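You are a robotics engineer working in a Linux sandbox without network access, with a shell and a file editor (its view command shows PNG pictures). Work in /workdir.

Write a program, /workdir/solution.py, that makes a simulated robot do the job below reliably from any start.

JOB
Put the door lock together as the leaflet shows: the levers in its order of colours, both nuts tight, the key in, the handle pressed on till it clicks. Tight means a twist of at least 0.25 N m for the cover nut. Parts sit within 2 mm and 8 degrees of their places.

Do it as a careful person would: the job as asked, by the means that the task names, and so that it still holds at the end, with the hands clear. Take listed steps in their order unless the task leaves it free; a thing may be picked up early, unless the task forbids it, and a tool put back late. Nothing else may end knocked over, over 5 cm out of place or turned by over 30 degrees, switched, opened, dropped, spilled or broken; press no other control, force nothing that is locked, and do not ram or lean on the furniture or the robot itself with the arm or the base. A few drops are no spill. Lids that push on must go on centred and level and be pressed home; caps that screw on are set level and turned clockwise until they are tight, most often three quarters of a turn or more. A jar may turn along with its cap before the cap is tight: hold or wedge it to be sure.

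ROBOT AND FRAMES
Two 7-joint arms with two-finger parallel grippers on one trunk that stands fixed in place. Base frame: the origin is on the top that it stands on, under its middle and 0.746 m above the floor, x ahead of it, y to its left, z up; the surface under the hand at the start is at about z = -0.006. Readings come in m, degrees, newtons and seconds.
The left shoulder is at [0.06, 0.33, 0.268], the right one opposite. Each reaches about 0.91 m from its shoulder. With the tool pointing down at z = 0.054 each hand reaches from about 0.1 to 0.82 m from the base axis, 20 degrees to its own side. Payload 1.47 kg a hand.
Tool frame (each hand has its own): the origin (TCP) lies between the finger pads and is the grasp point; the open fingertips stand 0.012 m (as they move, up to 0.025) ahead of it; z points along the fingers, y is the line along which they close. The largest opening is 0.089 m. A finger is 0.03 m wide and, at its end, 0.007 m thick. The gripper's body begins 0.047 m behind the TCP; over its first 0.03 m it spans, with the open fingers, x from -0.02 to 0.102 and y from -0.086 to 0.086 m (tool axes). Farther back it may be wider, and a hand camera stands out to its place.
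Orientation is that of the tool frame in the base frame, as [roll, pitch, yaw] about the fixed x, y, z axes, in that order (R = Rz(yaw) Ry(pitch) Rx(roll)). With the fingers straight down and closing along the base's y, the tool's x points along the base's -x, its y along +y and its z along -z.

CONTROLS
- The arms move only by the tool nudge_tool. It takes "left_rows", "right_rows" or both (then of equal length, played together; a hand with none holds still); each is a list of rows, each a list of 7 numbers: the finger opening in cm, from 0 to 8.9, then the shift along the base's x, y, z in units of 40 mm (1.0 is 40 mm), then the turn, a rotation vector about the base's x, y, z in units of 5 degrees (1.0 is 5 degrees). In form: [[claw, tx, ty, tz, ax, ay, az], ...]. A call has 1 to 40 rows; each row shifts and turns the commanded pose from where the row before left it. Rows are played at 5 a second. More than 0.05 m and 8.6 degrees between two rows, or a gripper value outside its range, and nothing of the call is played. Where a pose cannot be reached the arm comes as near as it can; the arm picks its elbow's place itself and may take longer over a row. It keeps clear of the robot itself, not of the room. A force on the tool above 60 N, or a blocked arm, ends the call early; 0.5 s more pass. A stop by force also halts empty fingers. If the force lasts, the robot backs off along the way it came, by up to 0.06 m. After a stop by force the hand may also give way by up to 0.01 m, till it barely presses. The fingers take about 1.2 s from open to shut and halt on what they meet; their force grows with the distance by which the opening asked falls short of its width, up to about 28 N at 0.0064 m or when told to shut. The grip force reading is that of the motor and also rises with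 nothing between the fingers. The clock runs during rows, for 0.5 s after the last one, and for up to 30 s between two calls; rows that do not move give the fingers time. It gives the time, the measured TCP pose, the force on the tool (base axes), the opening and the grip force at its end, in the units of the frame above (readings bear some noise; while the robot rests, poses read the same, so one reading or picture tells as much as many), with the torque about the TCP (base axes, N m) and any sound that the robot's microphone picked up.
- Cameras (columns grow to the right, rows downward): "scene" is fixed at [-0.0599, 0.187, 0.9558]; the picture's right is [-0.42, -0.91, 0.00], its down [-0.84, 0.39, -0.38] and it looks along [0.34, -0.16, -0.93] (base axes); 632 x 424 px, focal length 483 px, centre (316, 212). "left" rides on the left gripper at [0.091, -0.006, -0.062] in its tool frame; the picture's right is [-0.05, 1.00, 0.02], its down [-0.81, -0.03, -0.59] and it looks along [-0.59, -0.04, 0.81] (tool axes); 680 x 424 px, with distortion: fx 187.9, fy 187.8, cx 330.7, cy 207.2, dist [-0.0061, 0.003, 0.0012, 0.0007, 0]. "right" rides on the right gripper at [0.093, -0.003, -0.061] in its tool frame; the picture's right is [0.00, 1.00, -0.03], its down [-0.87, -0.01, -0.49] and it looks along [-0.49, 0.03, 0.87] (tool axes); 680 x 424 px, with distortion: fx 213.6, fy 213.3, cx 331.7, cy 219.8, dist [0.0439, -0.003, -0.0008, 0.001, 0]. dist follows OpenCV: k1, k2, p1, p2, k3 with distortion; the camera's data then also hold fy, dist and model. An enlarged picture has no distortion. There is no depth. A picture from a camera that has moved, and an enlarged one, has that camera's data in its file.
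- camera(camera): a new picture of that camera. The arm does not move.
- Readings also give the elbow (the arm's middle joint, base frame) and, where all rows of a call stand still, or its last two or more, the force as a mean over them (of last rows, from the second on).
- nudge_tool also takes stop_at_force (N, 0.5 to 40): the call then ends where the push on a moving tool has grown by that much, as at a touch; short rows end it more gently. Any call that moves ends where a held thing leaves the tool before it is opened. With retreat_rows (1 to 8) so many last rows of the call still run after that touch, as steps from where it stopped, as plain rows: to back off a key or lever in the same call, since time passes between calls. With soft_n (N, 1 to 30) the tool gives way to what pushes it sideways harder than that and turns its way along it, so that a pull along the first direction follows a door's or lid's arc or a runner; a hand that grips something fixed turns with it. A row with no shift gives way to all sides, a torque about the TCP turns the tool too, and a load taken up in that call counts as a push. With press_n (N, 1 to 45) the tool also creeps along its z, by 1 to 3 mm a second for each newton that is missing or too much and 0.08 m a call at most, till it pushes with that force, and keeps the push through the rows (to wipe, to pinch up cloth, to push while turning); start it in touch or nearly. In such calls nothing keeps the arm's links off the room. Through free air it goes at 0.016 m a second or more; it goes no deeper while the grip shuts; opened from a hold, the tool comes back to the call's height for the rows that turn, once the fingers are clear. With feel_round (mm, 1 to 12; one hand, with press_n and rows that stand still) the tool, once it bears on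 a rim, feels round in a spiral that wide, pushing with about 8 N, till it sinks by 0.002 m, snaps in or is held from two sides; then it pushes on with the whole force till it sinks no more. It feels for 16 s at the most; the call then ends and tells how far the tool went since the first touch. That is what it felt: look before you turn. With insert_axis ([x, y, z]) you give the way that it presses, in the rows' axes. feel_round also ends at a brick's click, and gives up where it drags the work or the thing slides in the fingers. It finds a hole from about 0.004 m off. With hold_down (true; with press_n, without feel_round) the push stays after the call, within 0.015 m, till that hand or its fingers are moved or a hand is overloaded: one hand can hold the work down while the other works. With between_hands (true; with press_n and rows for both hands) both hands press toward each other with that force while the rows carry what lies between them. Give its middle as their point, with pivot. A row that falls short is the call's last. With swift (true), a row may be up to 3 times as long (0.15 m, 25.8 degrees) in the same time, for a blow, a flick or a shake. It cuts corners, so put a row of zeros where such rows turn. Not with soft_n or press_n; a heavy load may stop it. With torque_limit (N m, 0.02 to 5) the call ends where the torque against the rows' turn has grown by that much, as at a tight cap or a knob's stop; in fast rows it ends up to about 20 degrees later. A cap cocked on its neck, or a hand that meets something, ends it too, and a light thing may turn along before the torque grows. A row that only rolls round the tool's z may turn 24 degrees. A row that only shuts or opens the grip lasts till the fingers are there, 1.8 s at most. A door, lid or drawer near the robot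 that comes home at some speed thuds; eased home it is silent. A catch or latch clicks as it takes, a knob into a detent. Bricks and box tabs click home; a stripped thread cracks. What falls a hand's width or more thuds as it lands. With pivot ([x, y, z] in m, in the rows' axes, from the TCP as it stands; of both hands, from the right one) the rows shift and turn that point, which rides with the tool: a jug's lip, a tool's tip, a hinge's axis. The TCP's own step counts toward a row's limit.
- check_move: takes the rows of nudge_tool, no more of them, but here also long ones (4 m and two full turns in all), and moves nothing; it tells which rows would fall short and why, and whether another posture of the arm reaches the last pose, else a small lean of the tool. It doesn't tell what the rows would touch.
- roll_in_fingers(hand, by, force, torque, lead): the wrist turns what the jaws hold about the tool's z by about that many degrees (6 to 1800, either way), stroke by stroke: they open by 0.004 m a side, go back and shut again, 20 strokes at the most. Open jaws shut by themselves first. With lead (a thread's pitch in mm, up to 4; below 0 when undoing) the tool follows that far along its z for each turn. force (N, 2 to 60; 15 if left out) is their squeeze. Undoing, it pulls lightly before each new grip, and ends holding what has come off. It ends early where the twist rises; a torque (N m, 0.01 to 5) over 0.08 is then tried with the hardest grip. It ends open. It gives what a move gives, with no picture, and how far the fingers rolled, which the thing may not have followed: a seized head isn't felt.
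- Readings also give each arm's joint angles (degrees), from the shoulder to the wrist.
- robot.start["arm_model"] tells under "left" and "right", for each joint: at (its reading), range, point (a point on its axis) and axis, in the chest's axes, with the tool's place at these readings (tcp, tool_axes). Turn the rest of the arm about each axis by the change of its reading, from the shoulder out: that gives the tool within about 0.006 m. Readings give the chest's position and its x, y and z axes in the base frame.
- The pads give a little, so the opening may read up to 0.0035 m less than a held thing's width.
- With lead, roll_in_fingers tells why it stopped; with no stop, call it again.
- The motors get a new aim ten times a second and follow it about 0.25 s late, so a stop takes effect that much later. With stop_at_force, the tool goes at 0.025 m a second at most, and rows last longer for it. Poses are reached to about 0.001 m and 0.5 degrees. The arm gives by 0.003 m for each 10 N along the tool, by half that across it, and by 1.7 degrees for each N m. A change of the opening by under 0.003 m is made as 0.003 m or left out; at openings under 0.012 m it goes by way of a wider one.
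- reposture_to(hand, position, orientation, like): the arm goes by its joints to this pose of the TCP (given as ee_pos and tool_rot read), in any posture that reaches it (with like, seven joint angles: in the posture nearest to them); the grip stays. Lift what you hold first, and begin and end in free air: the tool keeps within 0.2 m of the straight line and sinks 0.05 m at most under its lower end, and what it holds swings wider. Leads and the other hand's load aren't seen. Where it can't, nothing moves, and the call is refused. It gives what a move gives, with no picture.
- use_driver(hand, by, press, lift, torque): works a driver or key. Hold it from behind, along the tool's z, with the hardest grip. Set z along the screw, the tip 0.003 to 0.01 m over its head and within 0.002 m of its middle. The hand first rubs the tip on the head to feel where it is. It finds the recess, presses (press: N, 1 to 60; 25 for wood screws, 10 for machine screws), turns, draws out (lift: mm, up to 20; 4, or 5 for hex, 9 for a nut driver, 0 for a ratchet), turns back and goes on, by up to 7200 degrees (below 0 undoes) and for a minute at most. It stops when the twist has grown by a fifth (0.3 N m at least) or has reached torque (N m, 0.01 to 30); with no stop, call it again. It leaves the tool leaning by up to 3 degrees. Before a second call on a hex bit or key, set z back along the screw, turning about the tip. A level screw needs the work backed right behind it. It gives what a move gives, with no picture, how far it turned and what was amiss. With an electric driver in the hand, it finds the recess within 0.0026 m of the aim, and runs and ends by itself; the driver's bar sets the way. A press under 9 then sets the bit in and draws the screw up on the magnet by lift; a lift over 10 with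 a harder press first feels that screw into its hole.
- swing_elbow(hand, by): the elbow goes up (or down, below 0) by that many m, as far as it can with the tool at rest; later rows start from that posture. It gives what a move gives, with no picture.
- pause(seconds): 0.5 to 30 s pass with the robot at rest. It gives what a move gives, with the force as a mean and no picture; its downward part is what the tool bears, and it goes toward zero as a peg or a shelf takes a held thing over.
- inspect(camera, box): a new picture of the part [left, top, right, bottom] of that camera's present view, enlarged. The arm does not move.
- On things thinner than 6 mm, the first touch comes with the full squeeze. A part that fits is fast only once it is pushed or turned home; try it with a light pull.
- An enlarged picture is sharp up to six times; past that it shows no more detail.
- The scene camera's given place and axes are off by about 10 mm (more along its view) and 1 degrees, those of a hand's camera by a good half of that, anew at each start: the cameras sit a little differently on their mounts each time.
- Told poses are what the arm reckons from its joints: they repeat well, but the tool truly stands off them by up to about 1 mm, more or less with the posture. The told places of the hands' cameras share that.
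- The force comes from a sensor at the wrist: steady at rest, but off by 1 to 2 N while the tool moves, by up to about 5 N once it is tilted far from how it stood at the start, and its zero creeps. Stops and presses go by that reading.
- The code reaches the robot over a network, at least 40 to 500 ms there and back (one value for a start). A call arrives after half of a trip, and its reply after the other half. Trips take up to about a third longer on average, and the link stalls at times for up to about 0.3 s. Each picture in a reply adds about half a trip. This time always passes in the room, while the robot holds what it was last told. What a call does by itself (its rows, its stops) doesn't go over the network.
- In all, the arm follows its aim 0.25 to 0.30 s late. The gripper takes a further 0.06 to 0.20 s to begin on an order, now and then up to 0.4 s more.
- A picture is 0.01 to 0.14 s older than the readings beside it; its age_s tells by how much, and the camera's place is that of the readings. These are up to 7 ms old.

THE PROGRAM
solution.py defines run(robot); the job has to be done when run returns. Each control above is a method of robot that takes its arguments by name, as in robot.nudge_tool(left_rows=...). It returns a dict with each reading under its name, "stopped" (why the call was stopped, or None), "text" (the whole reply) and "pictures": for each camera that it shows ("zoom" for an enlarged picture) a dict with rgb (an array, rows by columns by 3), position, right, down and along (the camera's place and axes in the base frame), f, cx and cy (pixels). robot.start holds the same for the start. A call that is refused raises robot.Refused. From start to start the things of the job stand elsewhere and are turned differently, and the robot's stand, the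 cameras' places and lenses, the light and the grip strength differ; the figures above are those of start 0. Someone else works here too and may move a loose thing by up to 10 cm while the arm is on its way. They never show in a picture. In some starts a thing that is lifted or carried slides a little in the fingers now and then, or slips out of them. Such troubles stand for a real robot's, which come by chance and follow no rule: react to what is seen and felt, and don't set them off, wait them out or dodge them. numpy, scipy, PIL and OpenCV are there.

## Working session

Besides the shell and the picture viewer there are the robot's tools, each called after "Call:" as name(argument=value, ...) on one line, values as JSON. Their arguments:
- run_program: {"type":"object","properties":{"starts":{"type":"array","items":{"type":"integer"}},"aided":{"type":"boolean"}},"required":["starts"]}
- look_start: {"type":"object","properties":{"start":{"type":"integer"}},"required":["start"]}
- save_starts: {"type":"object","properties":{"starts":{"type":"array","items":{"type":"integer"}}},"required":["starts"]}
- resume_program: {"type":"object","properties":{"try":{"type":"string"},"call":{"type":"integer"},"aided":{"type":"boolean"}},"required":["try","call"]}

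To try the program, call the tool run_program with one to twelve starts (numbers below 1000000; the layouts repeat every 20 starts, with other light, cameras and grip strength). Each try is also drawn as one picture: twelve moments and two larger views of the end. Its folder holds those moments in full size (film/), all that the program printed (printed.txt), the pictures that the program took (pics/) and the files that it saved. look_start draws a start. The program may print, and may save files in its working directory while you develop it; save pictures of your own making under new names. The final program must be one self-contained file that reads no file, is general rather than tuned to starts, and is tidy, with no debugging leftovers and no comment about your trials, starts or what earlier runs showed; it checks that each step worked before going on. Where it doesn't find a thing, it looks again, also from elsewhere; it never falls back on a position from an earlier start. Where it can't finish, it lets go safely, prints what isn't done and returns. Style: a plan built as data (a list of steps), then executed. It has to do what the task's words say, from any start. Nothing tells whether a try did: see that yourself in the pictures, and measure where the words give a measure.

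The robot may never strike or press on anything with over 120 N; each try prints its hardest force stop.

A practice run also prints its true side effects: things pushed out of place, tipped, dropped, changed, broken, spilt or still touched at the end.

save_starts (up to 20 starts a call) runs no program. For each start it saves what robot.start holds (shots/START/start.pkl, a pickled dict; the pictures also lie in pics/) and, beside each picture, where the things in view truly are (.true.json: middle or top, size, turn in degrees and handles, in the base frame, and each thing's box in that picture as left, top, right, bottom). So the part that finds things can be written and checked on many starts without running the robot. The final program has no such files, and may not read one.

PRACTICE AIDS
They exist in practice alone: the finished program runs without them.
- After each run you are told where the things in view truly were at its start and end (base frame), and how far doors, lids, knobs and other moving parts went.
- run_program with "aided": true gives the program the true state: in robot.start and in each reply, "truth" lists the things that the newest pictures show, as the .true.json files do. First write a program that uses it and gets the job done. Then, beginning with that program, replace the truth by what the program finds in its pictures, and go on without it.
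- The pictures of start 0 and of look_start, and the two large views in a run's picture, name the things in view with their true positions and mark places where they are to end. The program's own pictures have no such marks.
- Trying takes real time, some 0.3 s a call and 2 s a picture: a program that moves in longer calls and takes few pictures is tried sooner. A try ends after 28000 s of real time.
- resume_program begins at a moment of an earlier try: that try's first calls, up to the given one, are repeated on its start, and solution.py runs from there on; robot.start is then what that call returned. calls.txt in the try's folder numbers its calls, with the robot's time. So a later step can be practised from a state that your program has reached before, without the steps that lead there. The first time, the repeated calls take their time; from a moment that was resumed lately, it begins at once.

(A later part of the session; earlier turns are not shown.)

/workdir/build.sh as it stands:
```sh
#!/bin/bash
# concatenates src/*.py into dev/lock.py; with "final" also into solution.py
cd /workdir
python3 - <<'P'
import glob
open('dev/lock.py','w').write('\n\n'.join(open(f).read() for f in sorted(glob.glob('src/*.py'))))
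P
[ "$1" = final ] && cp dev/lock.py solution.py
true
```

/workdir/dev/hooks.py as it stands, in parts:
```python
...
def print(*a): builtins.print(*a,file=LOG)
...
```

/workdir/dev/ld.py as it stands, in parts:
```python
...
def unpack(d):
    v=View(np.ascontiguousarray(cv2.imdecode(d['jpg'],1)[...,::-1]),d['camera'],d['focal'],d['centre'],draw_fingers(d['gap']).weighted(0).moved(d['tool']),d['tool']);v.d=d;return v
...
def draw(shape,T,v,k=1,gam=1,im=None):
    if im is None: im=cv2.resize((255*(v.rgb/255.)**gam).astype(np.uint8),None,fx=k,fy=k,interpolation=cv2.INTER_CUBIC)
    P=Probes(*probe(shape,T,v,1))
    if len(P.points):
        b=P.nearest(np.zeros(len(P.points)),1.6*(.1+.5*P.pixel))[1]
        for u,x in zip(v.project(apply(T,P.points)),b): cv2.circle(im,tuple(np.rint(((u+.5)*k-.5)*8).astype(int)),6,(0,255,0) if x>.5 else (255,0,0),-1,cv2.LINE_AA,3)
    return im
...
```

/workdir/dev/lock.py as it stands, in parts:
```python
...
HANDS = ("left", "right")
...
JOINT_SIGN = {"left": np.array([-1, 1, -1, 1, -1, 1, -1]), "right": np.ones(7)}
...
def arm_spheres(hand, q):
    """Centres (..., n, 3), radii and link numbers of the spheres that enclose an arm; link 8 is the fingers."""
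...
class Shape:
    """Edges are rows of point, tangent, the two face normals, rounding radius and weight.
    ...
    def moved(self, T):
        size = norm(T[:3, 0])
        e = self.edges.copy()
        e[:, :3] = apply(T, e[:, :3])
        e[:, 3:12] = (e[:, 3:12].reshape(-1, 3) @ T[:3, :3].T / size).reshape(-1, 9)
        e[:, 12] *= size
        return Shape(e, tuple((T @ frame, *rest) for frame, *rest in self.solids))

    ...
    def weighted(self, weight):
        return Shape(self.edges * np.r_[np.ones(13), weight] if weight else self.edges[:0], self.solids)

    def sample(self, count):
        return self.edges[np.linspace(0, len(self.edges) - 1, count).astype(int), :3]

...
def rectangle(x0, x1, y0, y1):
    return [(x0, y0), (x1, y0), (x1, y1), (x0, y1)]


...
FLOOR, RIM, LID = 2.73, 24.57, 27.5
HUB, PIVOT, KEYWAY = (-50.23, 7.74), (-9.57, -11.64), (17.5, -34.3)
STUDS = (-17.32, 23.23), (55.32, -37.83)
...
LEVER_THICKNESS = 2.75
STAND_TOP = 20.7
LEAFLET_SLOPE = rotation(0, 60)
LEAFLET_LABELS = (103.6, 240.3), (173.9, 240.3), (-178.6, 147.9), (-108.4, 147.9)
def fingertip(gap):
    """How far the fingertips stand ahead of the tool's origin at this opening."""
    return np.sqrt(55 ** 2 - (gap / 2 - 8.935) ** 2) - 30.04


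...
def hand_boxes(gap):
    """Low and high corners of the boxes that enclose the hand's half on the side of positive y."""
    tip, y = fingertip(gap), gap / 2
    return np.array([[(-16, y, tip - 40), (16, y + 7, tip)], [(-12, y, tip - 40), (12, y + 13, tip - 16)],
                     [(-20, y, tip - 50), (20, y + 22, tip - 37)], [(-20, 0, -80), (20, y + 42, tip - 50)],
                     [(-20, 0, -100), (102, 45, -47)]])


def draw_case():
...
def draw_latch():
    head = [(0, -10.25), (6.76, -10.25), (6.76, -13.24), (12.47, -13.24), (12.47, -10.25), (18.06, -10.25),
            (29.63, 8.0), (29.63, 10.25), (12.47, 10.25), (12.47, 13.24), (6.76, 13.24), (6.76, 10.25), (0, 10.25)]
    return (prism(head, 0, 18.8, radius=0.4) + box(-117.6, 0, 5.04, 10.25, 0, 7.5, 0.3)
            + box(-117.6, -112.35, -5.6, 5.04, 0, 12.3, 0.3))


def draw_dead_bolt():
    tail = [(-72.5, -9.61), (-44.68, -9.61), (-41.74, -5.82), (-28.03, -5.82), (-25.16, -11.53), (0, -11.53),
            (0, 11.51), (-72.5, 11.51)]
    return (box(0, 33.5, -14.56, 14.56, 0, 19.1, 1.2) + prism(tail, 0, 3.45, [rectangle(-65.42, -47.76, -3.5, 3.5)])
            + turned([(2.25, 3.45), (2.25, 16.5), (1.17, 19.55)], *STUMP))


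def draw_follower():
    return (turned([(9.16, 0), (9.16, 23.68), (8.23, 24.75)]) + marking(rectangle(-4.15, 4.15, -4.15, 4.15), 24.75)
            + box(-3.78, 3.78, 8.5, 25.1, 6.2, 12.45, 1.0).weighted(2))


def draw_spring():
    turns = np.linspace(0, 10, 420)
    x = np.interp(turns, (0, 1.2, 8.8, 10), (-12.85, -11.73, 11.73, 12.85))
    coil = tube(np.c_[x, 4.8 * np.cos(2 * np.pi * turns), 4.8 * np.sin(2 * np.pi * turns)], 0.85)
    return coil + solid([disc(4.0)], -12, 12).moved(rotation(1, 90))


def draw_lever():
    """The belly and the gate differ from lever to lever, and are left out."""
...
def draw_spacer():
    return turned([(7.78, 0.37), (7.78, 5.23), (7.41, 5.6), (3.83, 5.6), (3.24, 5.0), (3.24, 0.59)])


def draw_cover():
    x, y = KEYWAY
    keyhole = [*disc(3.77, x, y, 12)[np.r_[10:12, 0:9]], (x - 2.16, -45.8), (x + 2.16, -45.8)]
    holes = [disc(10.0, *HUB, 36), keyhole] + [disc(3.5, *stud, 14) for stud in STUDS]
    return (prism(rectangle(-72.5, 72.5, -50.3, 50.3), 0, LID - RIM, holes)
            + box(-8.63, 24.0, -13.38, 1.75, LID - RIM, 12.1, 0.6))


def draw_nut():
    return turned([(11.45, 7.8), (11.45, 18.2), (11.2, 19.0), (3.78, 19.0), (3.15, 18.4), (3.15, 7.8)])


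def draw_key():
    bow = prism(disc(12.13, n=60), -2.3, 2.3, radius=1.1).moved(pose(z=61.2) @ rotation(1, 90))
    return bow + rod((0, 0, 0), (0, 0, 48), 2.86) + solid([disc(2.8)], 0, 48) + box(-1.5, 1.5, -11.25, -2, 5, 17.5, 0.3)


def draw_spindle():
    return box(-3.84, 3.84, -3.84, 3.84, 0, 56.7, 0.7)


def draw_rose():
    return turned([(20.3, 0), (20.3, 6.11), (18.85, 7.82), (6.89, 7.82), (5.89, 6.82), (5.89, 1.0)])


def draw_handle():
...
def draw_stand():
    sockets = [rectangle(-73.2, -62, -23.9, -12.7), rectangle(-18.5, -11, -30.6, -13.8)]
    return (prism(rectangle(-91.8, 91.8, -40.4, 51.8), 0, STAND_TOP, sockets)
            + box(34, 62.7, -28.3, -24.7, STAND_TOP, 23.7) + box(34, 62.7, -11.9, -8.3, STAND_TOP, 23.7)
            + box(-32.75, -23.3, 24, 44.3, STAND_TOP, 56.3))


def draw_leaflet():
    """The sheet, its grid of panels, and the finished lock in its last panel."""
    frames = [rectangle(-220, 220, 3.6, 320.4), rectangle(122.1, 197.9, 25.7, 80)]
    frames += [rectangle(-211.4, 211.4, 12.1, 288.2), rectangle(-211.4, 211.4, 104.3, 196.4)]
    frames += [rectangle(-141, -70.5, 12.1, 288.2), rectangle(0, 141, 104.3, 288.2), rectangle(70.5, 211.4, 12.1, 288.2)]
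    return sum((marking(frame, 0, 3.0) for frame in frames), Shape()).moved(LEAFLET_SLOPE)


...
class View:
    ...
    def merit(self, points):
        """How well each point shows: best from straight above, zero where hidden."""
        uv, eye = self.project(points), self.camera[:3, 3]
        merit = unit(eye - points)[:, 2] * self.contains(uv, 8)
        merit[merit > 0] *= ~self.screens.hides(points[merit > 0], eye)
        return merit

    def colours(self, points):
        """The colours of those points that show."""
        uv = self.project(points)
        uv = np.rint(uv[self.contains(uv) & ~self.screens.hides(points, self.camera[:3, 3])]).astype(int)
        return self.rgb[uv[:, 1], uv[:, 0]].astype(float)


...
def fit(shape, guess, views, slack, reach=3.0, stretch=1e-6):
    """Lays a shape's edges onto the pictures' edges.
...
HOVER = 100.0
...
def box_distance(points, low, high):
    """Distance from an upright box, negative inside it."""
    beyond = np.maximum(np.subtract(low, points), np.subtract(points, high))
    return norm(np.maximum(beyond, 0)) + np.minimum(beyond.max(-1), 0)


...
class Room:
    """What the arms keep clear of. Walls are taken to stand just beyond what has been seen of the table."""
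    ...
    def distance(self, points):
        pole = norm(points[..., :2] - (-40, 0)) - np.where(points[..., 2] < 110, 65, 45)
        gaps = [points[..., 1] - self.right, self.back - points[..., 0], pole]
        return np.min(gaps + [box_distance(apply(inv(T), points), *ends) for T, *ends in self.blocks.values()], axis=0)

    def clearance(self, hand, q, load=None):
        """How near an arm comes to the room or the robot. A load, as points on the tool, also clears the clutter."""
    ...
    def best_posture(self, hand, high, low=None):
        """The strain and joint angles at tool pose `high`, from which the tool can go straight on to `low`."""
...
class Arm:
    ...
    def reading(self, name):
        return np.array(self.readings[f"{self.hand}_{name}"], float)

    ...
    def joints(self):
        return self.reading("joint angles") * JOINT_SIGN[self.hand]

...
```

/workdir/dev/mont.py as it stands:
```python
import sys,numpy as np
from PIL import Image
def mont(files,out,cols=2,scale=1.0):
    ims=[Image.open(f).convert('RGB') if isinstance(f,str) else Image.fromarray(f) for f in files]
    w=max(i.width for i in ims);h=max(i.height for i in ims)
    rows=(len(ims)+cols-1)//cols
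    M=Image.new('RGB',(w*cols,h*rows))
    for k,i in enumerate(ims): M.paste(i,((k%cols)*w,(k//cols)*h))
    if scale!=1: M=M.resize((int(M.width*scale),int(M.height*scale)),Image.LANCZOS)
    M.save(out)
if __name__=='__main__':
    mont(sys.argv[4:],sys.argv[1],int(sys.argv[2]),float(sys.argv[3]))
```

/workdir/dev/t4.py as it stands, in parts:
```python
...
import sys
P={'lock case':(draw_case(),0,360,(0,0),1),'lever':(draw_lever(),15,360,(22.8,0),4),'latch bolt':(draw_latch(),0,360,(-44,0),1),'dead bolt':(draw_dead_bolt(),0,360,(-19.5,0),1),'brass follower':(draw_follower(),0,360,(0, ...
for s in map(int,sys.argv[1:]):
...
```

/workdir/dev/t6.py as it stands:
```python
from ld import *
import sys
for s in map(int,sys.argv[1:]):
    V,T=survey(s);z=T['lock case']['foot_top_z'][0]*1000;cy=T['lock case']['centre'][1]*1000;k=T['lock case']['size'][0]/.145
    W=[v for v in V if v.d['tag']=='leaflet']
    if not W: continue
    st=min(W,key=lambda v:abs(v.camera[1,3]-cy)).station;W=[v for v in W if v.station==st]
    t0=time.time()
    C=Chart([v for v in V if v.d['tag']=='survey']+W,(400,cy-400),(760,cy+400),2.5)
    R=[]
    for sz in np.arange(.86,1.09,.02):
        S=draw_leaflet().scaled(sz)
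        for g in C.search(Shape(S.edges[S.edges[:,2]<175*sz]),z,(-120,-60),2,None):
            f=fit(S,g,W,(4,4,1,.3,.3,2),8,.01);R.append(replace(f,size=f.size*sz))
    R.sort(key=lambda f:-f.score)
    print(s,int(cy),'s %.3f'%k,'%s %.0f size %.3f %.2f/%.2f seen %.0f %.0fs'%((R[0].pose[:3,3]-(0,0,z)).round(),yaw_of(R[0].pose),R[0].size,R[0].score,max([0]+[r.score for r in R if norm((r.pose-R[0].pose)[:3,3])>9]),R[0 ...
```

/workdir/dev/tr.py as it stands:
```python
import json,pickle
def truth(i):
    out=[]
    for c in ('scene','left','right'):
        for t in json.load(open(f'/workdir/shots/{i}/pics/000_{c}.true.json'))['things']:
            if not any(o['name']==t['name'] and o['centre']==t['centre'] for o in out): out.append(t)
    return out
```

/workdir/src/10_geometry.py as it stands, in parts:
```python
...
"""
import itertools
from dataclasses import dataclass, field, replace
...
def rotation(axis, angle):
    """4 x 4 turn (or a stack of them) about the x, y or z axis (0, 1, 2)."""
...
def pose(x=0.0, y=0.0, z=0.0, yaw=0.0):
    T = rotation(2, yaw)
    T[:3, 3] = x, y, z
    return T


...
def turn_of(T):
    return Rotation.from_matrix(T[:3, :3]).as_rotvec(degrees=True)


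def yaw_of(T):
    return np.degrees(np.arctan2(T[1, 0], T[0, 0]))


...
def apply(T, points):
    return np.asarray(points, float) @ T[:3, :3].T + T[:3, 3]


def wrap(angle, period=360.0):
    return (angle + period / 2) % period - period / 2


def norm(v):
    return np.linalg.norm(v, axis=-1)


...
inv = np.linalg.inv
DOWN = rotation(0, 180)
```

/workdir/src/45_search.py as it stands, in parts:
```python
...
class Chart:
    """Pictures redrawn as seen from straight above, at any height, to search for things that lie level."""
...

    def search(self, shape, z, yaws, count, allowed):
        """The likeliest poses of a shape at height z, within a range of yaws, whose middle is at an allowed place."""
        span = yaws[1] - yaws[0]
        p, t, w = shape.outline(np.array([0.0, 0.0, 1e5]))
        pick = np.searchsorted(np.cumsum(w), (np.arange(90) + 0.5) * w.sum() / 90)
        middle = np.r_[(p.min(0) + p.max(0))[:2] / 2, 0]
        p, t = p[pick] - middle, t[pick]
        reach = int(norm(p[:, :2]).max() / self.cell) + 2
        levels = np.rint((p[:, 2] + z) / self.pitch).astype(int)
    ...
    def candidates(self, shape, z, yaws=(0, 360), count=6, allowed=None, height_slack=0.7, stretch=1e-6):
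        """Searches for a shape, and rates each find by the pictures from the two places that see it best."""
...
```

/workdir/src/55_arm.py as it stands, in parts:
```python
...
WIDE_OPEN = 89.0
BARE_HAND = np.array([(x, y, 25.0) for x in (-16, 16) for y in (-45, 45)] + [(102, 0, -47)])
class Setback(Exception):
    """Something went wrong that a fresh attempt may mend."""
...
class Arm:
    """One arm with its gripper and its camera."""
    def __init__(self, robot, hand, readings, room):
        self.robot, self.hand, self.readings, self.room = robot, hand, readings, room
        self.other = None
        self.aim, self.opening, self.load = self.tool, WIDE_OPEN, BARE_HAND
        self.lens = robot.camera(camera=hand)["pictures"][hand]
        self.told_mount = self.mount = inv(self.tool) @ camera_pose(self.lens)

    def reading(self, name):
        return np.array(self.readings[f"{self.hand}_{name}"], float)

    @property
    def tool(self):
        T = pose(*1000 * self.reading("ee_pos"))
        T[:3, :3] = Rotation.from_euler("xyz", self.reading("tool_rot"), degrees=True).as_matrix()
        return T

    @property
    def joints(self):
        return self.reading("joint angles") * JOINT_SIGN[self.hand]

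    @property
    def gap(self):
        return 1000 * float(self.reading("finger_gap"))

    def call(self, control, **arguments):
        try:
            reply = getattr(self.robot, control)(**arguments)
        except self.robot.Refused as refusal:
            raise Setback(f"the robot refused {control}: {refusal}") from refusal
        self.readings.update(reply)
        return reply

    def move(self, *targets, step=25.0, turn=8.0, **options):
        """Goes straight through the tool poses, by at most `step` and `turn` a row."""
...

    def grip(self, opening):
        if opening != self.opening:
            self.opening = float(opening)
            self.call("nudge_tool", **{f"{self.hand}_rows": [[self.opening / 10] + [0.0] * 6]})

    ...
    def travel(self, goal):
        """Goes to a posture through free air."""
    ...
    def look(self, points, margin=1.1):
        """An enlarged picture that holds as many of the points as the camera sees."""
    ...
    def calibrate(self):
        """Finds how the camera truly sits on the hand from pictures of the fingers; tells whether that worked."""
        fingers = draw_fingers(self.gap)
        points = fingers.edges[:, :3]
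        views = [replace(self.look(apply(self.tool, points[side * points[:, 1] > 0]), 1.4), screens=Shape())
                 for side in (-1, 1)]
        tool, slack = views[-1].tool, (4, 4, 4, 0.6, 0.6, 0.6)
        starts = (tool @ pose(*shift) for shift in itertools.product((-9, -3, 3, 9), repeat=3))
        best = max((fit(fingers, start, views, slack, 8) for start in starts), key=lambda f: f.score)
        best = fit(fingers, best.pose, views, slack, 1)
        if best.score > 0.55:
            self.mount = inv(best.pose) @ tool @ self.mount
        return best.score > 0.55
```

```bash
cd /workdir && cat > src/60_parts.py <<'E'
# ---------------------------------------------------------------- the parts, their grips and their seats

LEVER_HUES = {"red": 355, "yellow": 45, "green": 120, "blue": 222}
LEVER_LABEL = np.array([(x, y, LEVER_THICKNESS) for x in range(11, 22, 2) for y in range(-4, 7, 2)])


@dataclass
class Grip:
    """The point between the fingertips and the tool's heading, in a part's frame, and the width that is held."""
    frame: np.ndarray
    width: float

    @property
    def tool(self):
        return self.frame @ DOWN @ pose(z=-fingertip(self.width))


def grips(point, width, *headings):
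    return [Grip(pose(*point, heading), width) for heading in headings]


def resized(T, size):
    return pose(*T[:3, 3] * (size - 1)) @ T


@dataclass(eq=False)
class Part:
    """A thing on the table.

    seat: its place in the case's frame; entry: the height in that frame at which it may first touch on its way in;
    period: the turn after which it looks the same, 0 if it is round; rest: its height over the table at the start;
    berth: middle and radius of the area on the stand where it waits; flat: the fingertips feel for what it lies on;
    drop: how far over its seat the fingers run out of room; mate: the part that it goes onto.
    """
    name: str
    shape: Shape
    seat: np.ndarray = field(default_factory=pose)
    entry: float = RIM
    grips: list = ()
    period: float = 360
    rest: float = 0.0
    berth: tuple = None
    flat: bool = False
    drop: float = 0.0
    mate: str = None
    colour: str = None
    place: np.ndarray = None
    fitted: np.ndarray = None
    lost: bool = True

    def scaled(self, size):
        return replace(self, shape=self.shape.scaled(size), seat=resized(self.seat, size), entry=self.entry * size,
                       grips=[Grip(resized(grip.frame, size), grip.width * size) for grip in self.grips],
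                       rest=self.rest * size)

    @property
    def middle(self):
        points = self.shape.edges[:, :3]
        return (points.min(0) + points.max(0)) / 2

    def alike(self, T):
        """The poses in which it looks as it does in T."""
        return [T @ pose(yaw=yaw) for yaw in range(0, 360, self.period or 15)]


def list_parts(size):
    parts = [
        Part("case", draw_case()),
        Part("stand", draw_stand()),
        Part("cover", draw_cover(), pose(z=RIM), 39.5,
             grips((4, -5.8, 3.8), 15.13, 0, 180) + grips((7.7, -3, 3.8), 32.63, 90, -90), rest=15.5),
        Part("latch bolt", draw_latch(), pose(56.4, 31.0, FLOOR), RIM, grips((14.8, -1.5, 10.5), 29.63, 90, -90)),
        Part("dead bolt", draw_dead_bolt(), pose(52.2, -11.65, FLOOR), RIM, grips((16.75, 0, 6), 33.5, 90, -90)),
        *(Part(f"{colour} lever", draw_lever(), pose(*PIVOT, 6.2), RIM, grips((8, 0, 0.2), 24.9, 0, 180),
               rest=15, flat=True, colour=colour) for colour in LEVER_HUES),
        Part("rose", draw_rose(), pose(*HUB, LID), 59.4, grips((0, 0, 1.2), 40.6, 0), 0, flat=True, mate="spindle"),
        Part("follower", draw_follower(), pose(*HUB, FLOOR), RIM, grips((0, 0, 15), 18.3, 0, 90, 180, -90)),
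        *(Part(f"{which} nut", draw_nut(), pose(*stud, LID), 39.5, grips((0, 0, 10.5), 22.9, 0), 0, mate="case")
          for which, stud in zip(("first", "second"), STUDS)),
        Part("spacer", draw_spacer(), pose(*PIVOT, 17.2), RIM, grips((0, 0, 0.6), 15.56, 0), 0, flat=True, mate="case"),
        Part("handle", draw_handle(), pose(*HUB, 35.4), 59.4, grips((-12, 0, 31), 17.8, 0, 180),
             rest=STAND_TOP, berth=(15, 30, 40), mate="spindle"),
        Part("spring", draw_spring(), pose(41.7, 26.1, 14.1), 28, grips((0, 0, -2.6), 11.3, 0), 180,
             rest=26.3, berth=(50, -16, 38), drop=9),
        Part("key", draw_key(), pose(*KEYWAY, FLOOR), LID, grips((0, 0, 52), 4.6, 90, -90),
             rest=2.9, berth=(-14.75, -18.35, 5), mate="cover"),
        Part("spindle", draw_spindle(), pose(*HUB, FLOOR), LID, grips((0, 0, 43), 7.68, 0), 90,
             rest=2.9, berth=(-67.7, -18.3, 5), mate="follower"),
    ]
    return {part.name: part.scaled(size) for part in parts}


def colour_of(pixels):
    """The lever colour that the pixels show, if any."""
    if len(pixels):
        hue, saturation, _ = cv2.cvtColor(np.float32([[np.median(pixels, axis=0)]]), cv2.COLOR_RGB2HSV)[0, 0]
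        if saturation > 0.08:
            return min(LEVER_HUES, key=lambda colour: abs(wrap(hue - LEVER_HUES[colour])))
    return None
E
cat > src/65_bench.py <<'E'
# ---------------------------------------------------------------- finding things on the bench

SURVEY_X, SURVEY_HEIGHT = 330.0, 400.0


def overhead(x, y, z, yaws=range(0, 360, 30)):
    """Camera poses that look straight down; at yaw 0 the hand is on the camera's left."""
    return [pose(x, y, z, yaw + 180) @ DOWN for yaw in yaws]


def around(point, reach):
    return np.array([(*corner, 0) for corner in rectangle(-reach, reach, -reach, reach)]) + point


class Bench:
    """The two arms, and what is known of the things on the table."""

    def __init__(self, robot):
        self.room, self.size, self.parts = Room(), 1.0, list_parts(1.0)
        readings = dict(robot.start)
        left, right = self.arms = [Arm(robot, hand, readings, self.room) for hand in HANDS]
        left.other, right.other = right, left
        centres, radii, _ = arm_spheres(right.hand, right.joints)
        self.room.right = min(self.room.right, (centres[:, 1] - radii).min())
        self.views, self.mistakes = [], []

    @property
    def case(self):
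        return self.parts["case"]

    def visit(self, cameras):
        """Brings the hand that gets there most easily to one of the camera poses."""
        options = [(*self.room.best_posture(arm.hand, camera @ inv(arm.mount)), arm)
                   for camera in cameras for arm in self.arms if arm.part is None]
        options = [(cost + norm(q - arm.joints) / 300, q, arm) for cost, q, arm in options if cost < np.inf]
        for _, q, arm in sorted(options, key=lambda option: option[0])[:4]:
            with contextlib.suppress(Setback):
                arm.travel(q)
                arm.grip(WIDE_OPEN)
                arm.calibrate()
                return arm
        raise Setback("no camera gets to where it should look")

    def sweep(self, x, y, yaws):
        """Pictures of a strip across the table, if a camera gets over it."""
        with contextlib.suppress(Setback):
            arm = self.visit(overhead(x, y, SURVEY_HEIGHT, yaws))
            for across, along in itertools.product(((-340, 20), (-20, 340)), ((-300, -50), (-70, 180))):
                tile = [(*corner, SURVEY_HEIGHT) for corner in rectangle(*across, *along)]
                self.views.append(arm.look(apply(arm.tool @ arm.mount, tile), 1.0))

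    def gauge(self):
        """Finds the case; seen from several heights, it tells the parts' size and the table's height."""
        shape = draw_case()
        chart = Chart(self.views, (10, -800), (640, 540), 2.5)
        rough = chart.candidates(shape, self.room.table, height_slack=6, stretch=0.03)[0]
        x, y, self.room.table = rough.pose[:3, 3]
        self.room.right = min(self.room.right, y - 100)
        lows = [pose(x, y, self.room.table + 85, yaw) @ pose(-15) @ DOWN for yaw in range(0, 360, 30)]
        cost, q, arm, low = min(((*self.room.best_posture(arm.hand, pose(z=120) @ low, low), arm, low)
                                 for arm in self.arms for low in lows), key=lambda option: option[0])
        if rough.score < 0.45 or cost == np.inf:
            raise Setback("the case is not to be found")
        arm.travel(q)
        arm.calibrate()
        eyes, fits = [], [rough]
        for height in (120, 80, 40, 0):
            arm.move(pose(z=height) @ low)
            view = arm.look(apply(rough.pose, shape.sample(200)))
            fits.append(fit(shape.scaled(rough.size), fits[-1].pose, [view], (4, 4, 4, 0.5, 0.5, 2), 6))
            eyes.append(view.camera[:3, 3])
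            if fits[-1].score < 0.45:
                raise Setback("the case is not where it was seen")
        arm.rise()
        rays = np.array([found.pose[:3, 3] for found in fits[1:]]) - eyes
        spread = rays - rays.mean(0)
        stretch = -np.sum(spread * eyes) / np.sum(spread ** 2)
        x, y, self.room.table = eyes[-1] + stretch * rays[-1]
        self.size = stretch * rough.size
        self.parts = list_parts(self.size)
        self.note(self.case, pose(x, y, self.room.table, yaw_of(fits[-1].pose)))

    def note(self, part, place):
        part.place, part.lost = place, False
        self.room.right = min(self.room.right, apply(place, part.shape.edges[:, :3])[:, 1].min() - 40)

    def free_of_others(self, part, points):
        """Which points lie neither on another thing nor where this part was sought in vain."""
        free = self.room.distance(points) > -60
        for other in self.parts.values():
            if other is not part and not other.lost and other.fitted is None and not (part.berth and other.name == "stand"):
                edges = other.shape.edges[:, :2]
                free &= box_distance(apply(inv(other.place), points)[..., :2], edges.min(0), edges.max(0)) > 2
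        for name, spot in self.mistakes:
            free &= (norm(points[..., :2] - spot[:2]) > 6) | (name != part.name)
        return free

    def find(self, part, chart):
        """Searches a chart for a part, and notes where it is."""
        yaws, allowed = (0, part.period), lambda points: self.free_of_others(part, points)
        if part.berth:
            stand = self.parts["stand"].place
            middle = apply(stand, (*np.multiply(part.berth[:2], self.size), part.rest))
            yaws, allowed = yaw_of(stand) + np.array([-45, 45]), lambda points: norm(points - middle) < part.berth[2]
        for found in chart.candidates(part.shape, self.room.table + part.rest, yaws, 8, allowed):
            label = apply(found.pose, LEVER_LABEL)
            view = max(chart.views, key=lambda view: view.merit(label).sum())
            if found.score > 0.42 and part.colour in (None, colour_of(view.colours(label))):
                self.note(part, found.pose)
                return found

    def close_chart(self, point, reach, cell):
        """A chart of the table round a point, from fresh pictures."""
        arm = self.visit(overhead(*point[:2], self.room.table + 300))
        views = [arm.look(around(corner, 0.6 * reach), 1.0) for corner in around(point, reach / 2)]
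        return Chart(views, point - reach, point + reach, cell)

    def find_parts(self):
        y = self.case.place[1, 3]
        chart = Chart(self.views, (10, y - 520), (640, y + 520))
        for part in self.parts.values():
            if part.lost and not part.berth:
                self.find(part, chart)
        if not self.parts["stand"].lost:
            chart = self.close_chart(apply(self.parts["stand"].place, (0, 10, 40)), 110, 0.7)
            for part in self.parts.values():
                if part.lost and part.berth:
                    self.find(part, chart)

    def read_leaflet(self, shift=0.0):
        """Finds the leaflet, and reads the order of the levers' colours from its panels."""
        y = self.case.place[1, 3] + shift
        arm = self.visit([pose(320, y, 380, -90) @ rotation(0, 48) @ DOWN @ pose(yaw=roll)
                          for roll in (0, 30, 150, 180, 210, 330)])
        views = [arm.look(apply(arm.tool @ arm.mount, around((x, 0, 400), 200)), 1.0) for x in (-160, 160)]
        chart = Chart(self.views + views, (400, y - 400), (760, y + 400), 2.5)
        fits = []
        for size in np.arange(0.8, 1.2, 0.02):
            sheet = draw_leaflet().scaled(size)
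            for guess in chart.search(Shape(sheet.edges[sheet.edges[:, 2] < 175 * size]), self.room.table, (-120, -60), 2):
                found = fit(sheet, guess, views, (4, 4, 1, 0.3, 0.3, 2), 8, 0.01)
                fits.append(replace(found, size=size * found.size))
        best = max(fits, key=lambda found: found.score * min(found.seen, 500))
        if best.score < 0.62:
            raise Setback("the leaflet is not to be found")
        sheet = best.pose @ LEAFLET_SLOPE
        self.room.blocks["leaflet"] = sheet, best.size * np.array([-222, 0, -300]), best.size * np.array([222, 322, 0])
        self.room.back = apply(sheet, (0, 322 * best.size, 0))[0] + 20
        order = []
        for label in LEAFLET_LABELS:
            patch = apply(sheet, best.size * np.vstack([around((*label, 0), reach) for reach in (0.5, 1, 1.5, 2, 2.5)]))
            order.append(colour_of(np.vstack([view.colours(patch) for view in views + [arm.look(patch)]])))
        if set(order) != set(LEVER_HUES):
            raise Setback("the leaflet's colours cannot be read")
        return order

    def survey(self):
        for y, yaw in ((250, 180), (20, 0), (-190, 0)):
            self.sweep(SURVEY_X, y, [yaw])
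        self.gauge()
        if self.case.place[1, 3] < -100:
            self.sweep(SURVEY_X, self.room.right + 60, [0])
        order = self.read_leaflet()
        self.find_parts()
        return order
E
python3 - <<'E'
p='/workdir/src/10_geometry.py';s=open(p).read()
s=s.replace("import itertools","import contextlib\nimport itertools");open(p,'w').write(s)
p='/workdir/src/45_search.py';s=open(p).read()
s=s.replace("yaws, count, allowed):","yaws, count, allowed=None):",1);open(p,'w').write(s)
p='/workdir/src/55_arm.py';s=open(p).read()
s=s.replace('''        self.other = None
        self.aim, self.opening, self.load = self.tool, WIDE_OPEN, BARE_HAND
''','''        self.other = self.part = self.hold = self.held = None
        self.aim, self.opening, self.calibrated = self.tool, WIDE_OPEN, False
''')
s=s.replace('''    def call(self''','''    @property
    def load(self):
        """Points of the hand and of what it holds, in the tool's frame."""
        return BARE_HAND if self.part is None else np.vstack([BARE_HAND, apply(self.held, self.part.shape.sample(40))])

    def call(self''')
s=s.replace('''    def grip(self''','''    def settle(self, target):
        """Goes to a pose, and makes up for what the arm falls short."""
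        self.move(target)
        for _ in range(2):
            miss = (target - self.tool)[:3, 3]
            if norm(miss[:2]) > 0.3:
                self.move(pose(*0.7 * miss) @ self.aim)

    def lower(self, depth, force=4.0, step=1.0):
        """Goes straight down until it touches something; tells whether it did."""
        return bool(self.move(pose(z=-depth) @ self.aim, step=step, stop_at_force=force)["stopped"])

    def rise(self):
        """Lifts the hand and its load straight up, clear of the things on the table."""
        lack = self.room.table + HOVER - apply(self.aim, self.load)[:, 2].min()
        if lack > 1:
            self.move(pose(z=lack / 3) @ self.aim, step=8)
            self.move(pose(z=2 * lack / 3) @ self.aim)

    def grip(self''')
s=s.replace('''from pictures of the fingers; tells whether that worked."""
''','''from pictures of the fingers."""
        if self.calibrated:
            return
        self.grip(WIDE_OPEN)
''')
s=s.replace('''        if best.score > 0.55:
            self.mount = inv(best.pose) @ tool @ self.mount
        return best.score > 0.55
''','''        if best.score < 0.55:
            raise Setback(f"the {self.hand} camera cannot make out the fingers")
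        self.mount, self.calibrated = inv(best.pose) @ tool @ self.mount, True
''')
open(p,'w').write(s)
E
cat > src/70_steps.py <<'E'
# ---------------------------------------------------------------- handling the parts

def assembly(bench):
    """The case with what is in it so far, in the case's frame."""
    return sum((part.shape.moved(part.fitted).weighted(0.5) for part in bench.parts.values()
                if part.fitted is not None), bench.case.shape)


def obstacles(bench, but):
    """The edges of all things other than one."""
    shapes = [part.shape.moved(part.place) for part in bench.parts.values()
              if part not in (but, bench.case) and not part.lost and part.fitted is None]
    return sum(shapes, assembly(bench).moved(bench.case.place)).edges


def crowding(tool, gap, edges):
    """A cost for how near the hand comes to the edges."""
    points = apply(inv(tool), edges[:, :3])
    points[:, 1] = np.abs(points[:, 1])
    gaps = [(box_distance(points, *corners) - edges[:, 12]).min() for corners in hand_boxes(gap)]
    return 3 * np.exp(-min(gaps) / 2)


def approach(bench, arm, part, place, grip, play):
    """The cheapest way for an arm to hold a part at a place: cost, the part's pose, and the posture over it."""
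    edges, options = obstacles(bench, part), []
    for T in part.alike(place):
        low = T @ grip.tool
        strain, q = bench.room.best_posture(arm.hand, pose(z=bench.room.table + HOVER + 5 - T[2, 3]) @ low, low)
        options.append((strain + crowding(low, grip.width + play, edges), T, q))
    return min(options, key=lambda option: option[0])


def choose(bench, part):
    """The arm and the grip that suit both where the part lies and where it goes."""
    options = []
    for arm, grip in itertools.product(bench.arms, part.grips):
        cost, place, q = approach(bench, arm, part, part.place, grip, 10)
        cost += approach(bench, arm, part, bench.case.place @ part.seat, grip, 5)[0]
        options.append((cost, arm, grip, place, q))
    cost, *choice = min(options, key=lambda option: option[0])
    if cost == np.inf:
        raise Setback(f"no hand can bring the {part.name} to its seat")
    return choice


def measure(arm, name, shape, guess, slack, reach):
    found = fit(shape, guess, [arm.look(apply(guess, shape.sample(200)), 1.2)], slack, reach)
    if found.score < 0.4:
        raise Setback(f"the {name} is not where it should be")
    return found.pose


def measure_held(arm):
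    """Looks how the part sits in the fingers."""
    frame = arm.hold.frame
    guess = arm.tool @ arm.held @ frame
    found = measure(arm, arm.part.name, arm.part.shape.moved(inv(frame)), guess, (1.5, 0.3, 0.5, 0.5, 1.5, 0.7), 3)
    arm.held = inv(arm.tool) @ found @ inv(frame)


def pick(bench, part):
    arm, grip, part.place, q = choose(bench, part)
    arm.travel(q)
    arm.calibrate()
    arm.grip(grip.width + 10)
    top = part.shape.edges[:, 2].max() - grip.frame[2, 3]
    part.place = measure(arm, part.name, part.shape, part.place, (3, 3, 0.7, 0.3, 0.3, 3 if part.period else 0.01), 5)
    arm.move(pose(z=top + 15) @ part.place @ grip.tool)
    part.place = measure(arm, part.name, part.shape, part.place, (1, 1, 0.7, 0.3, 0.3, 1 if part.period else 0.01), 2)
    arm.settle(pose(z=top + 3) @ part.place @ grip.tool)
    if part.flat:
        arm.lower(top + 6, 3, 0.6)
        arm.move(pose(z=grip.frame[2, 3]) @ arm.aim)
    elif arm.lower(top + 3, 5, 3):
        raise Setback(f"the fingers met something beside the {part.name}")
    arm.grip(0)
    arm.part, arm.hold, arm.held = part, grip, inv(grip.tool)
    measure_held(arm)
    arm.rise()
    measure_held(arm)
    return arm


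def measure_case(bench, arm):
    bench.case.place = measure(arm, "case", assembly(bench), bench.case.place, (2, 2, 1, 0.1, 0.1, 2), 4)


def offer(bench, arm, part):
    """Brings the held part just over its entry; gives its seat in the case's frame."""
    _, place, q = approach(bench, arm, part, bench.case.place @ part.seat, arm.hold, 5)
    seat = inv(bench.case.place) @ place
    arm.travel(q)
    for height in (25, 3):
        measure_case(bench, arm)
        measure_held(arm)
        arm.settle(bench.case.place @ pose(z=part.entry + height - seat[2, 3]) @ seat @ inv(arm.held))
    return seat


def set_in(bench, part):
    arm = pick(bench, part)
    seat = offer(bench, arm, part)
    arm.lower(part.entry + 3 - seat[2, 3] - (part.drop or -1.5))
    print("depth", (inv(bench.case.place @ seat) @ arm.tool @ arm.held)[:3, 3])
    arm.grip(arm.hold.width + 5)
    arm.part = None
    arm.move(pose(z=part.entry + 25 - seat[2, 3]) @ arm.aim, step=8)
    measure_case(bench, arm)
    rest = assembly(bench).weighted(0).moved(inv(seat))
    found = measure(arm, part.name, part.shape + rest, bench.case.place @ seat, (1, 1, 1, 2, 2, 3 if part.period else 0.01), 3)
    part.fitted = inv(bench.case.place) @ found
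    print(part.name, (inv(seat) @ part.fitted)[:3, 3], turn_of(inv(seat) @ part.fitted))
    arm.rise()
E
./build.sh; head -20 runs/009_start30/calls.txt; ls runs/009_start30
```

```text
1 0.1 s camera
2 0.2 s camera
3 6.5 s reposture_to
4 6.6 s inspect
5 6.8 s inspect
6 8.3 s inspect
7 8.5 s inspect
8 8.7 s inspect
9 8.9 s inspect
10 13.8 s reposture_to
11 13.9 s inspect
12 14.0 s inspect
13 14.2 s inspect
14 14.4 s inspect
15 16.5 s reposture_to
16 18.1 s reposture_to
17 18.3 s inspect
18 18.4 s inspect
19 18.6 s inspect
20 18.8 s inspect
calls.txt
film
film.png
log.txt
pics
printed.txt
solution.py
views.pkl
```

```bash
cd /workdir && cat > dev/hooks.py <<'E'
"""dev only: logs calls, stores views and checkpoints"""
import pickle,time,os,glob,sys,traceback,numpy as np,cv2
import lock as K
np.set_printoptions(precision=2,suppress=True,linewidth=200)
import builtins
LOG=open('log.txt','a',buffering=1)
def print(*a): builtins.print(*a,file=LOG)
def both(*a): print('PRINT',*a); STATE['echo'] and builtins.print(*a)
K.print=both
VIEWS=[];FITS=[];STATE={'tag':'','verbose':True,'echo':False};CK={}
def pack(v,**k):
    return dict(jpg=cv2.imencode('.jpg',v.rgb[...,::-1],[cv2.IMWRITE_JPEG_QUALITY,96,cv2.IMWRITE_JPEG_SAMPLING_FACTOR,cv2.IMWRITE_JPEG_SAMPLING_FACTOR_444])[1],camera=v.camera,focal=v.focal,centre=v.centre,tool=v.tool,**k)
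_look=K.Arm.look
def look(self,*a,**k):
    v=_look(self,*a,**k); v.n=len(VIEWS)
    VIEWS.append(pack(v,hand=self.hand,gap=self.gap,tag=STATE['tag'],call=N[0],q={h:np.array(self.readings[h+'_joint angles'])*K.JOINT_SIGN[h] for h in K.HANDS},truth=self.readings.get('truth')))
    return v
K.Arm.look=look
_call=K.Arm.call
N=[2]
def call(self,control,**a):
    N[0]+=1
    try: r=_call(self,control,**a)
    except K.Setback as e: print('   #%d REFUSED'%N[0],e); raise
    if control in('inspect','camera'): return r
    ex=[l for l in r['text'].split('\n') if l.strip() and not l.startswith(('left_','right_','chest','time_s')) and 'allow' not in l]
    o={k:v for k,v in a.items() if not k.endswith('rows') and k not in('hand','position','orientation','like')}
    if STATE['verbose'] or r['stopped']:
        print('   #%d t%.0f %s %s'%(N[0],self.readings['time_s'],self.hand[0],control[:5]),self.tool[:3,3].round(1),'g%.1f'%self.gap,'F',self.reading('ft_force'),*( [self.joints.round(),'cl%.0f'%self.room.clearance(self.hand,self.joints)] if control=='reposture_to' else []),o or '',' '.join(ex)[:500])
    return r
K.Arm.call=call
_fit=K.fit
def fit(shape,guess,views,*a,**k):
    f=_fit(shape,guess,views,*a,**k); fr=sys._getframe(1); who=fr.f_code.co_name
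    if who not in('candidates','calibrate','read_leaflet','<genexpr>','<listcomp>','find_leaflet'):
        D=K.inv(guess)@f.pose; name=fr.f_locals.get('name',who)
        print('      fit%d v%s %s: %.2f seen %.0f'%(len(FITS),getattr(views[-1],'n','?'),name,f.score,f.seen),D[:3,3],K.turn_of(D),'' if abs(f.size-1)<1e-4 else 'size %.4f'%f.size)
        FITS.append(dict(name=name,shape=K.Shape(shape.edges.astype(np.float32),shape.solids),guess=guess,views=[getattr(v,'n',None) for v in views],fit=f,args=(a,k)))
    return f
K.fit=fit
_cand=K.Chart.candidates
def cand(self,*a,**k):
    R=_cand(self,*a,**k); p=sys._getframe(1).f_locals.get('part')
    print('   cand',p.name if p else '',' '.join('%.2f(%d,%d,%d)'%(f.score,*f.pose[:2,3],K.yaw_of(f.pose)) for f in R[:5]))
    return R
K.Chart.candidates=cand
K.Arm.__getstate__=lambda s:{k:({a:b for a,b in v.items() if a!='pictures'} if k=='readings' else dict(v,rgb=np.zeros((424,680,0))) if k=='lens' else v) for k,v in s.__dict__.items() if k!='robot'}
K.Bench.__getstate__=lambda s:dict(s.__dict__,views=[])
def checkpoint(tag,bench,**k):
    STATE['tag']=tag; CK[tag]=pickle.dumps(dict(bench=bench,N=N[0],**k)); print('== %s call %d cpu %.0f'%(tag,N[0],time.process_time()))
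def restore(robot,run,tag):
    D=pickle.loads(pickle.load(open(glob.glob('/workdir/runs/%s*/ck.pkl'%run)[0],'rb'))[tag]); b=D['bench']
    r=dict(robot.pause(seconds=.5)); N[0]=D['N']+1
    for a in b.arms: a.robot,a.readings=robot,r
    new=K.list_parts(b.size)
    for n,p in new.items():
        for f in KEEP:
            if hasattr(b.parts[n],f): setattr(p,f,getattr(b.parts[n],f))
    for a in b.arms:
        if a.part: a.part=new[a.part.name]
    b.parts=new
    return D
KEEP=('place','fitted','lost')
def save(**k):
    pickle.dump(CK,open('ck.pkl','wb')); pickle.dump(dict(views=VIEWS,fits=FITS,**k),open('views.pkl','wb'))
E
cat >> dev/ld.py <<'E'
def show(D,ids,out='a.png',cols=3,scale=1,gam=.7,plain=False):
    ims=[]
    for i in ids:
        F=D['fits'][i];v=unpack(D['views'][F['views'][-1]])
        im=draw(Shape() if plain else Shape(F['shape'].edges.astype(float),F['shape'].solids).scaled(F['fit'].size),F['fit'].pose,v,1,gam)
        cv2.putText(im,'%d %s %.2f'%(i,F['name'],F['fit'].score),(4,20),0,.7,(0,255,255),2);ims.append(im)
    mont(ims,out,cols,scale)
def showv(D,ids,out='a.png',cols=3,scale=1,gam=.7):
    ims=[]
    for i in ids:
        im=np.uint8(255*(unpack(D['views'][i]).rgb/255)**gam);cv2.putText(im,'v%d'%i,(4,20),0,.7,(0,255,255),2);ims.append(im)
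    mont(ims,out,cols,scale)
def ck(run,tag): return pickle.loads(pickle.load(open(glob.glob('/workdir/runs/%s*/ck.pkl'%run)[0],'rb'))[tag])
E
cat > solution.py <<'E'
import sys; sys.path.insert(0,'/workdir/dev')
import hooks
from lock import *
def run(robot):
    try:
        b=Bench(robot)
        order=b.survey(); print(order,b.size,b.room.table)
        for k,c in enumerate(order): b.parts[c+' lever'].seat[2,3]+=k*LEVER_THICKNESS*b.size
        for n in ['latch bolt','follower','spring','dead bolt']+[c+' lever' for c in order]+['spacer','cover']:
            hooks.checkpoint(n,b,order=order)
            set_in(b,b.parts[n])
        hooks.checkpoint('first nut',b,order=order)
    finally: hooks.save(truth=robot.start.get('truth'))
E
```

```text
(no output)
```

Call:
run_program(starts=[20], aided=true)

```text
start 20: the program crashed; ended at 81 s after 54 calls; force stops 0; side effects: lock block is still touched; picture: runs/010_start20/film.png
truly, at the start (base frame, m): lock case middle [0.247, -0.013, 0.013], turned -49.0 degrees; red lock lever middle [0.373, 0.19, 0.01], turned -72.0 degrees; yellow lock lever middle [0.258, 0.173, 0.01], turned -81.0 degrees; green lock lever middle [0.206, 0.162, 0.01], turned 96.0 degrees; blue lock lever middle [0.318, 0.18, 0.01], turned 99.0 degrees; latch bolt middle [0.42, -0.04, 0.003], turned -91.0 degrees; dead bolt middle [0.377, 0.021, 0.003], turned -95.0 degrees; brass follower middle [0.431, 0.264, 0.006], turned -16.0 degrees; handle rose middle [0.31, 0.282, -0.003], turned -111.0 degrees; lock cover middle [0.171, -0.208, 0.015], turned -6.0 degrees; square spindle middle [0.399, -0.151, 0.025], turned 152.0 degrees; door key middle [0.386, -0.202, 0.033], turned -114.0 degrees; coil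 spring middle [0.367, -0.272, 0.02], turned 76.0 degrees; cover nut middle [0.402, 0.367, 0.003], turned 113.0 degrees; cover nut middle [0.106, 0.223, 0.003], turned 124.0 degrees; door handle middle [0.435, -0.225, 0.043], turned -102.0 degrees
truly, at the end (base frame, m): lock case middle [0.247, -0.013, 0.013], turned -49.0 degrees; red lock lever middle [0.373, 0.19, 0.01], turned -72.0 degrees; yellow lock lever middle [0.258, 0.173, 0.01], turned -81.0 degrees; green lock lever middle [0.206, 0.162, 0.01], turned 96.0 degrees; blue lock lever middle [0.318, 0.18, 0.01], turned 99.0 degrees; latch bolt middle [0.42, -0.04, 0.003], turned -91.0 degrees; dead bolt middle [0.377, 0.021, 0.003], turned -95.0 degrees; brass follower middle [0.431, 0.264, 0.006], turned -16.0 degrees; handle rose middle [0.31, 0.282, -0.003], turned -111.0 degrees; lock cover middle [0.171, -0.208, 0.015], turned -6.0 degrees; square spindle middle [0.399, -0.151, 0.025], turned 152.0 degrees; door key middle [0.386, -0.202, 0.033], turned -114.0 degrees; coil spring middle [0.367, -0.272, 0.02], turned 76.0 degrees; cover nut middle [0.402, 0.367, 0.003], turned 113.0 degrees; cover nut middle [0.106, 0.223, 0.003], turned 124.0 degrees; door handle middle [0.435, -0.225, 0.043], turned -102.0 degrees
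Traceback (most recent call last):
  File "solution.py", line 11, in run
    set_in(b,b.parts[n])
    ~~~~~~^^^^^^^^^^^^^^
  File "/workdir/dev/lock.py", line 1332, in set_in
    arm = pick(bench, part)
  File "/workdir/dev/lock.py", line 1306, in pick
    raise Setback(f"the fingers met something beside the {part.name}")
lock.Setback: the fingers met something beside the latch bolt
```

```bash
cd /workdir && cat runs/010*/log.txt | cut -c1-330
```

```text
   #3 t2 r repos [385.3  55.6 300.6] g88.9 F [-0.8  0.9 -0.2] [  22.    5.   28.  100.    0.   75. -114.] cl56  
   #4 t5 r repos [ 338.  -318.1  247.6] g88.9 F [ 0.  -0.1 -0.1] [-20. -40.  30. 145.   0.  75. -90.] cl59  
   #5 t7 l repos [331.7 208.1 300.6] g88.9 F [-0.2 -0.3 -0.9] [ -26.  -21.  -16.  128.   20.   94. -132.] cl140  
   #12 t15 l repos [327.1  58.8 296.4] g88.9 F [0.  0.2 0.3] [-47. -34.  13. 144. -25.  53.  67.] cl140  
   #17 t19 r repos [ 369.5 -351.5  478.3] g88.9 F [-0.1  0.   0.3] [-40. -25.  30.  95.  -0. 110. -90.] cl51  
   #18 t21 l repos [ 327.1 -151.1  295.7] g88.9 F [0.5 0.6 0.3] [-72.  -4.  17. 120. -28.  41.  52.] cl140  
   cand  0.65(246,-13,-48) 0.29(247,-15,130) 0.22(372,463,-159) 0.21(370,463,20) 0.19(251,170,4)
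   #23 t27 l repos [262.3 -14.  198.6] g88.9 F [ 0.   0.1 -0.3] [-41. -12. -18. 134.  -4.  57. 124.] cl141  
   #24 t28 l nudge [262.3 -14.3 198.7] g88.9 F [ 0.1  0.  -0.3]  
      fit0 v14 gauge: 0.65 seen 1466 [-1.14 -0.06  0.18] [-0.27 -0.   -0.1 ] 
   #26 t30 l nudge [261.6 -14.1 158.6] g88.9 F [-0.3  0.1 -0.4]  
      fit1 v15 gauge: 0.65 seen 1473 [ 0.14 -0.21  0.18] [-0.15  0.03 -0.03] 
   #28 t31 l nudge [261.6 -13.3 118.5] g88.9 F [ 0.   0.6 -0.6]  
      fit2 v16 gauge: 0.64 seen 1475 [-0.08  0.06 -0.18] [-0.06  0.16  0.01] 
   #30 t33 l nudge [261.2 -13.9  78.3] g88.9 F [-0.3  0.5 -0.1]  
      fit3 v17 gauge: 0.65 seen 1461 [0.17 0.09 0.17] [ 0.04 -0.   -0.02] 
   #32 t34 l nudge [261.5 -14.   92.3] g88.9 F [-0.1 -0.3 -0.5]  
   #33 t35 l nudge [262.  -13.9 119.1] g88.9 F [ 0.1 -0.3 -0.5]  
   #34 t38 l repos [418.2   8.5 334.5] g88.9 F [ 0.5  0.6 -0.1] [-44. -17.   1. 125.   2.  49. 113.] cl141  
   cand stand 0.54(399,-220,-104) 0.36(383,-216,-104) 0.35(402,-211,-104) 0.33(410,-223,75) 0.29(406,-222,-104)
   cand cover 0.77(172,-208,-5) 0.47(172,-208,174) 0.39(373,458,-159) 0.38(548,-31,91) 0.35(373,458,20)
   cand latch bolt 0.69(419,-83,-91) 0.41(511,39,92) 0.40(419,-92,-91) 0.34(232,-89,-49) 0.34(136,-379,-89)
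   cand dead bolt 0.79(375,1,-95) 0.38(379,37,83) 0.27(263,142,9) 0.27(220,136,-171) 0.26(301,155,-170)
   cand red lever 0.88(365,212,-72) 0.85(254,196,-81) 0.85(320,159,98) 0.79(208,140,96) 0.41(379,170,107)
   cand yellow lever 0.85(254,196,-81) 0.85(320,159,98) 0.79(208,140,96) 0.34(331,188,7) 0.33(617,299,-100)
   cand green lever 0.85(320,159,98) 0.79(208,140,96) 0.34(331,188,7) 0.33(617,299,-100) 0.33(609,238,81)
   cand blue lever 0.85(320,159,98) 0.34(331,188,7) 0.33(617,299,-100) 0.33(609,238,81) 0.33(608,256,77)
   cand rose 0.57(308,283,0) 0.30(528,71,0) 0.26(343,188,0) 0.25(343,179,0) 0.25(230,171,0)
   cand follower 0.67(427,257,-14) 0.40(541,-21,5) 0.34(564,242,-131) 0.34(565,242,0) 0.33(608,260,-6)
   cand first nut 0.69(400,368,0) 0.63(105,223,0) 0.46(529,266,0) 0.39(546,119,0) 0.34(545,-19,0)
   cand second nut 0.63(105,223,0) 0.46(529,266,0) 0.39(546,119,0) 0.34(545,-19,0) 0.33(572,243,0)
   cand spacer 0.69(152,320,0) 0.65(578,243,0) 0.52(530,246,0) 0.42(560,104,0) 0.42(529,70,0)
   #41 t65 l repos [ 387.8 -190.2  190.5] g88.9 F [0.9 0.6 0.5] [-49.  14.  -9. 121.  -5.  14.   8.] cl141  
   cand handle 0.70(425,-271,-101) 0.54(425,-268,-101) 0.44(427,-260,-104) 0.44(421,-286,-102) 0.43(428,-254,-104)
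   cand spring 0.41(365,-280,-108) 0.41(368,-276,-97) 0.38(368,-267,-110) 0.37(364,-275,-115) 0.34(370,-263,-102)
   cand key 0.57(385,-201,-114) 0.40(389,-204,-118) 0.36(389,-197,-115) 0.11(299,-332,-101) 0.11(299,-332,-101)
   cand spindle 0.53(399,-151,-116) 0.23(404,-155,-126) 0.20(395,-149,-115) 0.18(404,-148,-127) 0.13(298,-332,-93)
PRINT ['red', 'yellow', 'green', 'blue'] 0.9844621904376895 -5.808179738341465
== latch bolt call 45 cpu 32
   #46 t72 l repos [417.5 -97.4 133.7] g88.9 F [ 0.3  0.1 -0.2] [-38.  23. -14. 104.   7.  54. 127.] cl141  
   #47 t74 l nudge [417.5 -97.5 134.6] g39.6 F [ 0.2 -0.2  0. ]  
      fit4 v28 latch bolt: 0.68 seen 221 [ 0.51 -0.83  0.51] [ 0.01 -0.01  0.15] 
   #49 t76 l nudge [417.  -97.9  53.1] g39.6 F [-0.3  0.   0.2]  
      fit5 v29 latch bolt: 0.66 seen 218 [-0.02 -0.26 -0.13] [ 0.06 -0.11 -0.11] 
   #51 t77 l nudge [416.5 -97.7  40.8] g39.6 F [0.1 0.2 0.2]  
   #52 t78 l nudge [416.5 -97.6  40.7] g39.6 F [-0.1  0.2  0. ]  
   #53 t79 l nudge [416.5 -97.6  40.7] g39.6 F [-0.3  0.   0.3]  
   #54 t80 l nudge [416.4 -97.8  30.9] g39.6 F [0.1 0.  0.6] {'stop_at_force': 5} stopped in row 4 (left hand): the force on the tool changed by as much as was asked; the commanded pose now lies on the row's line, as far along as the tool got
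```

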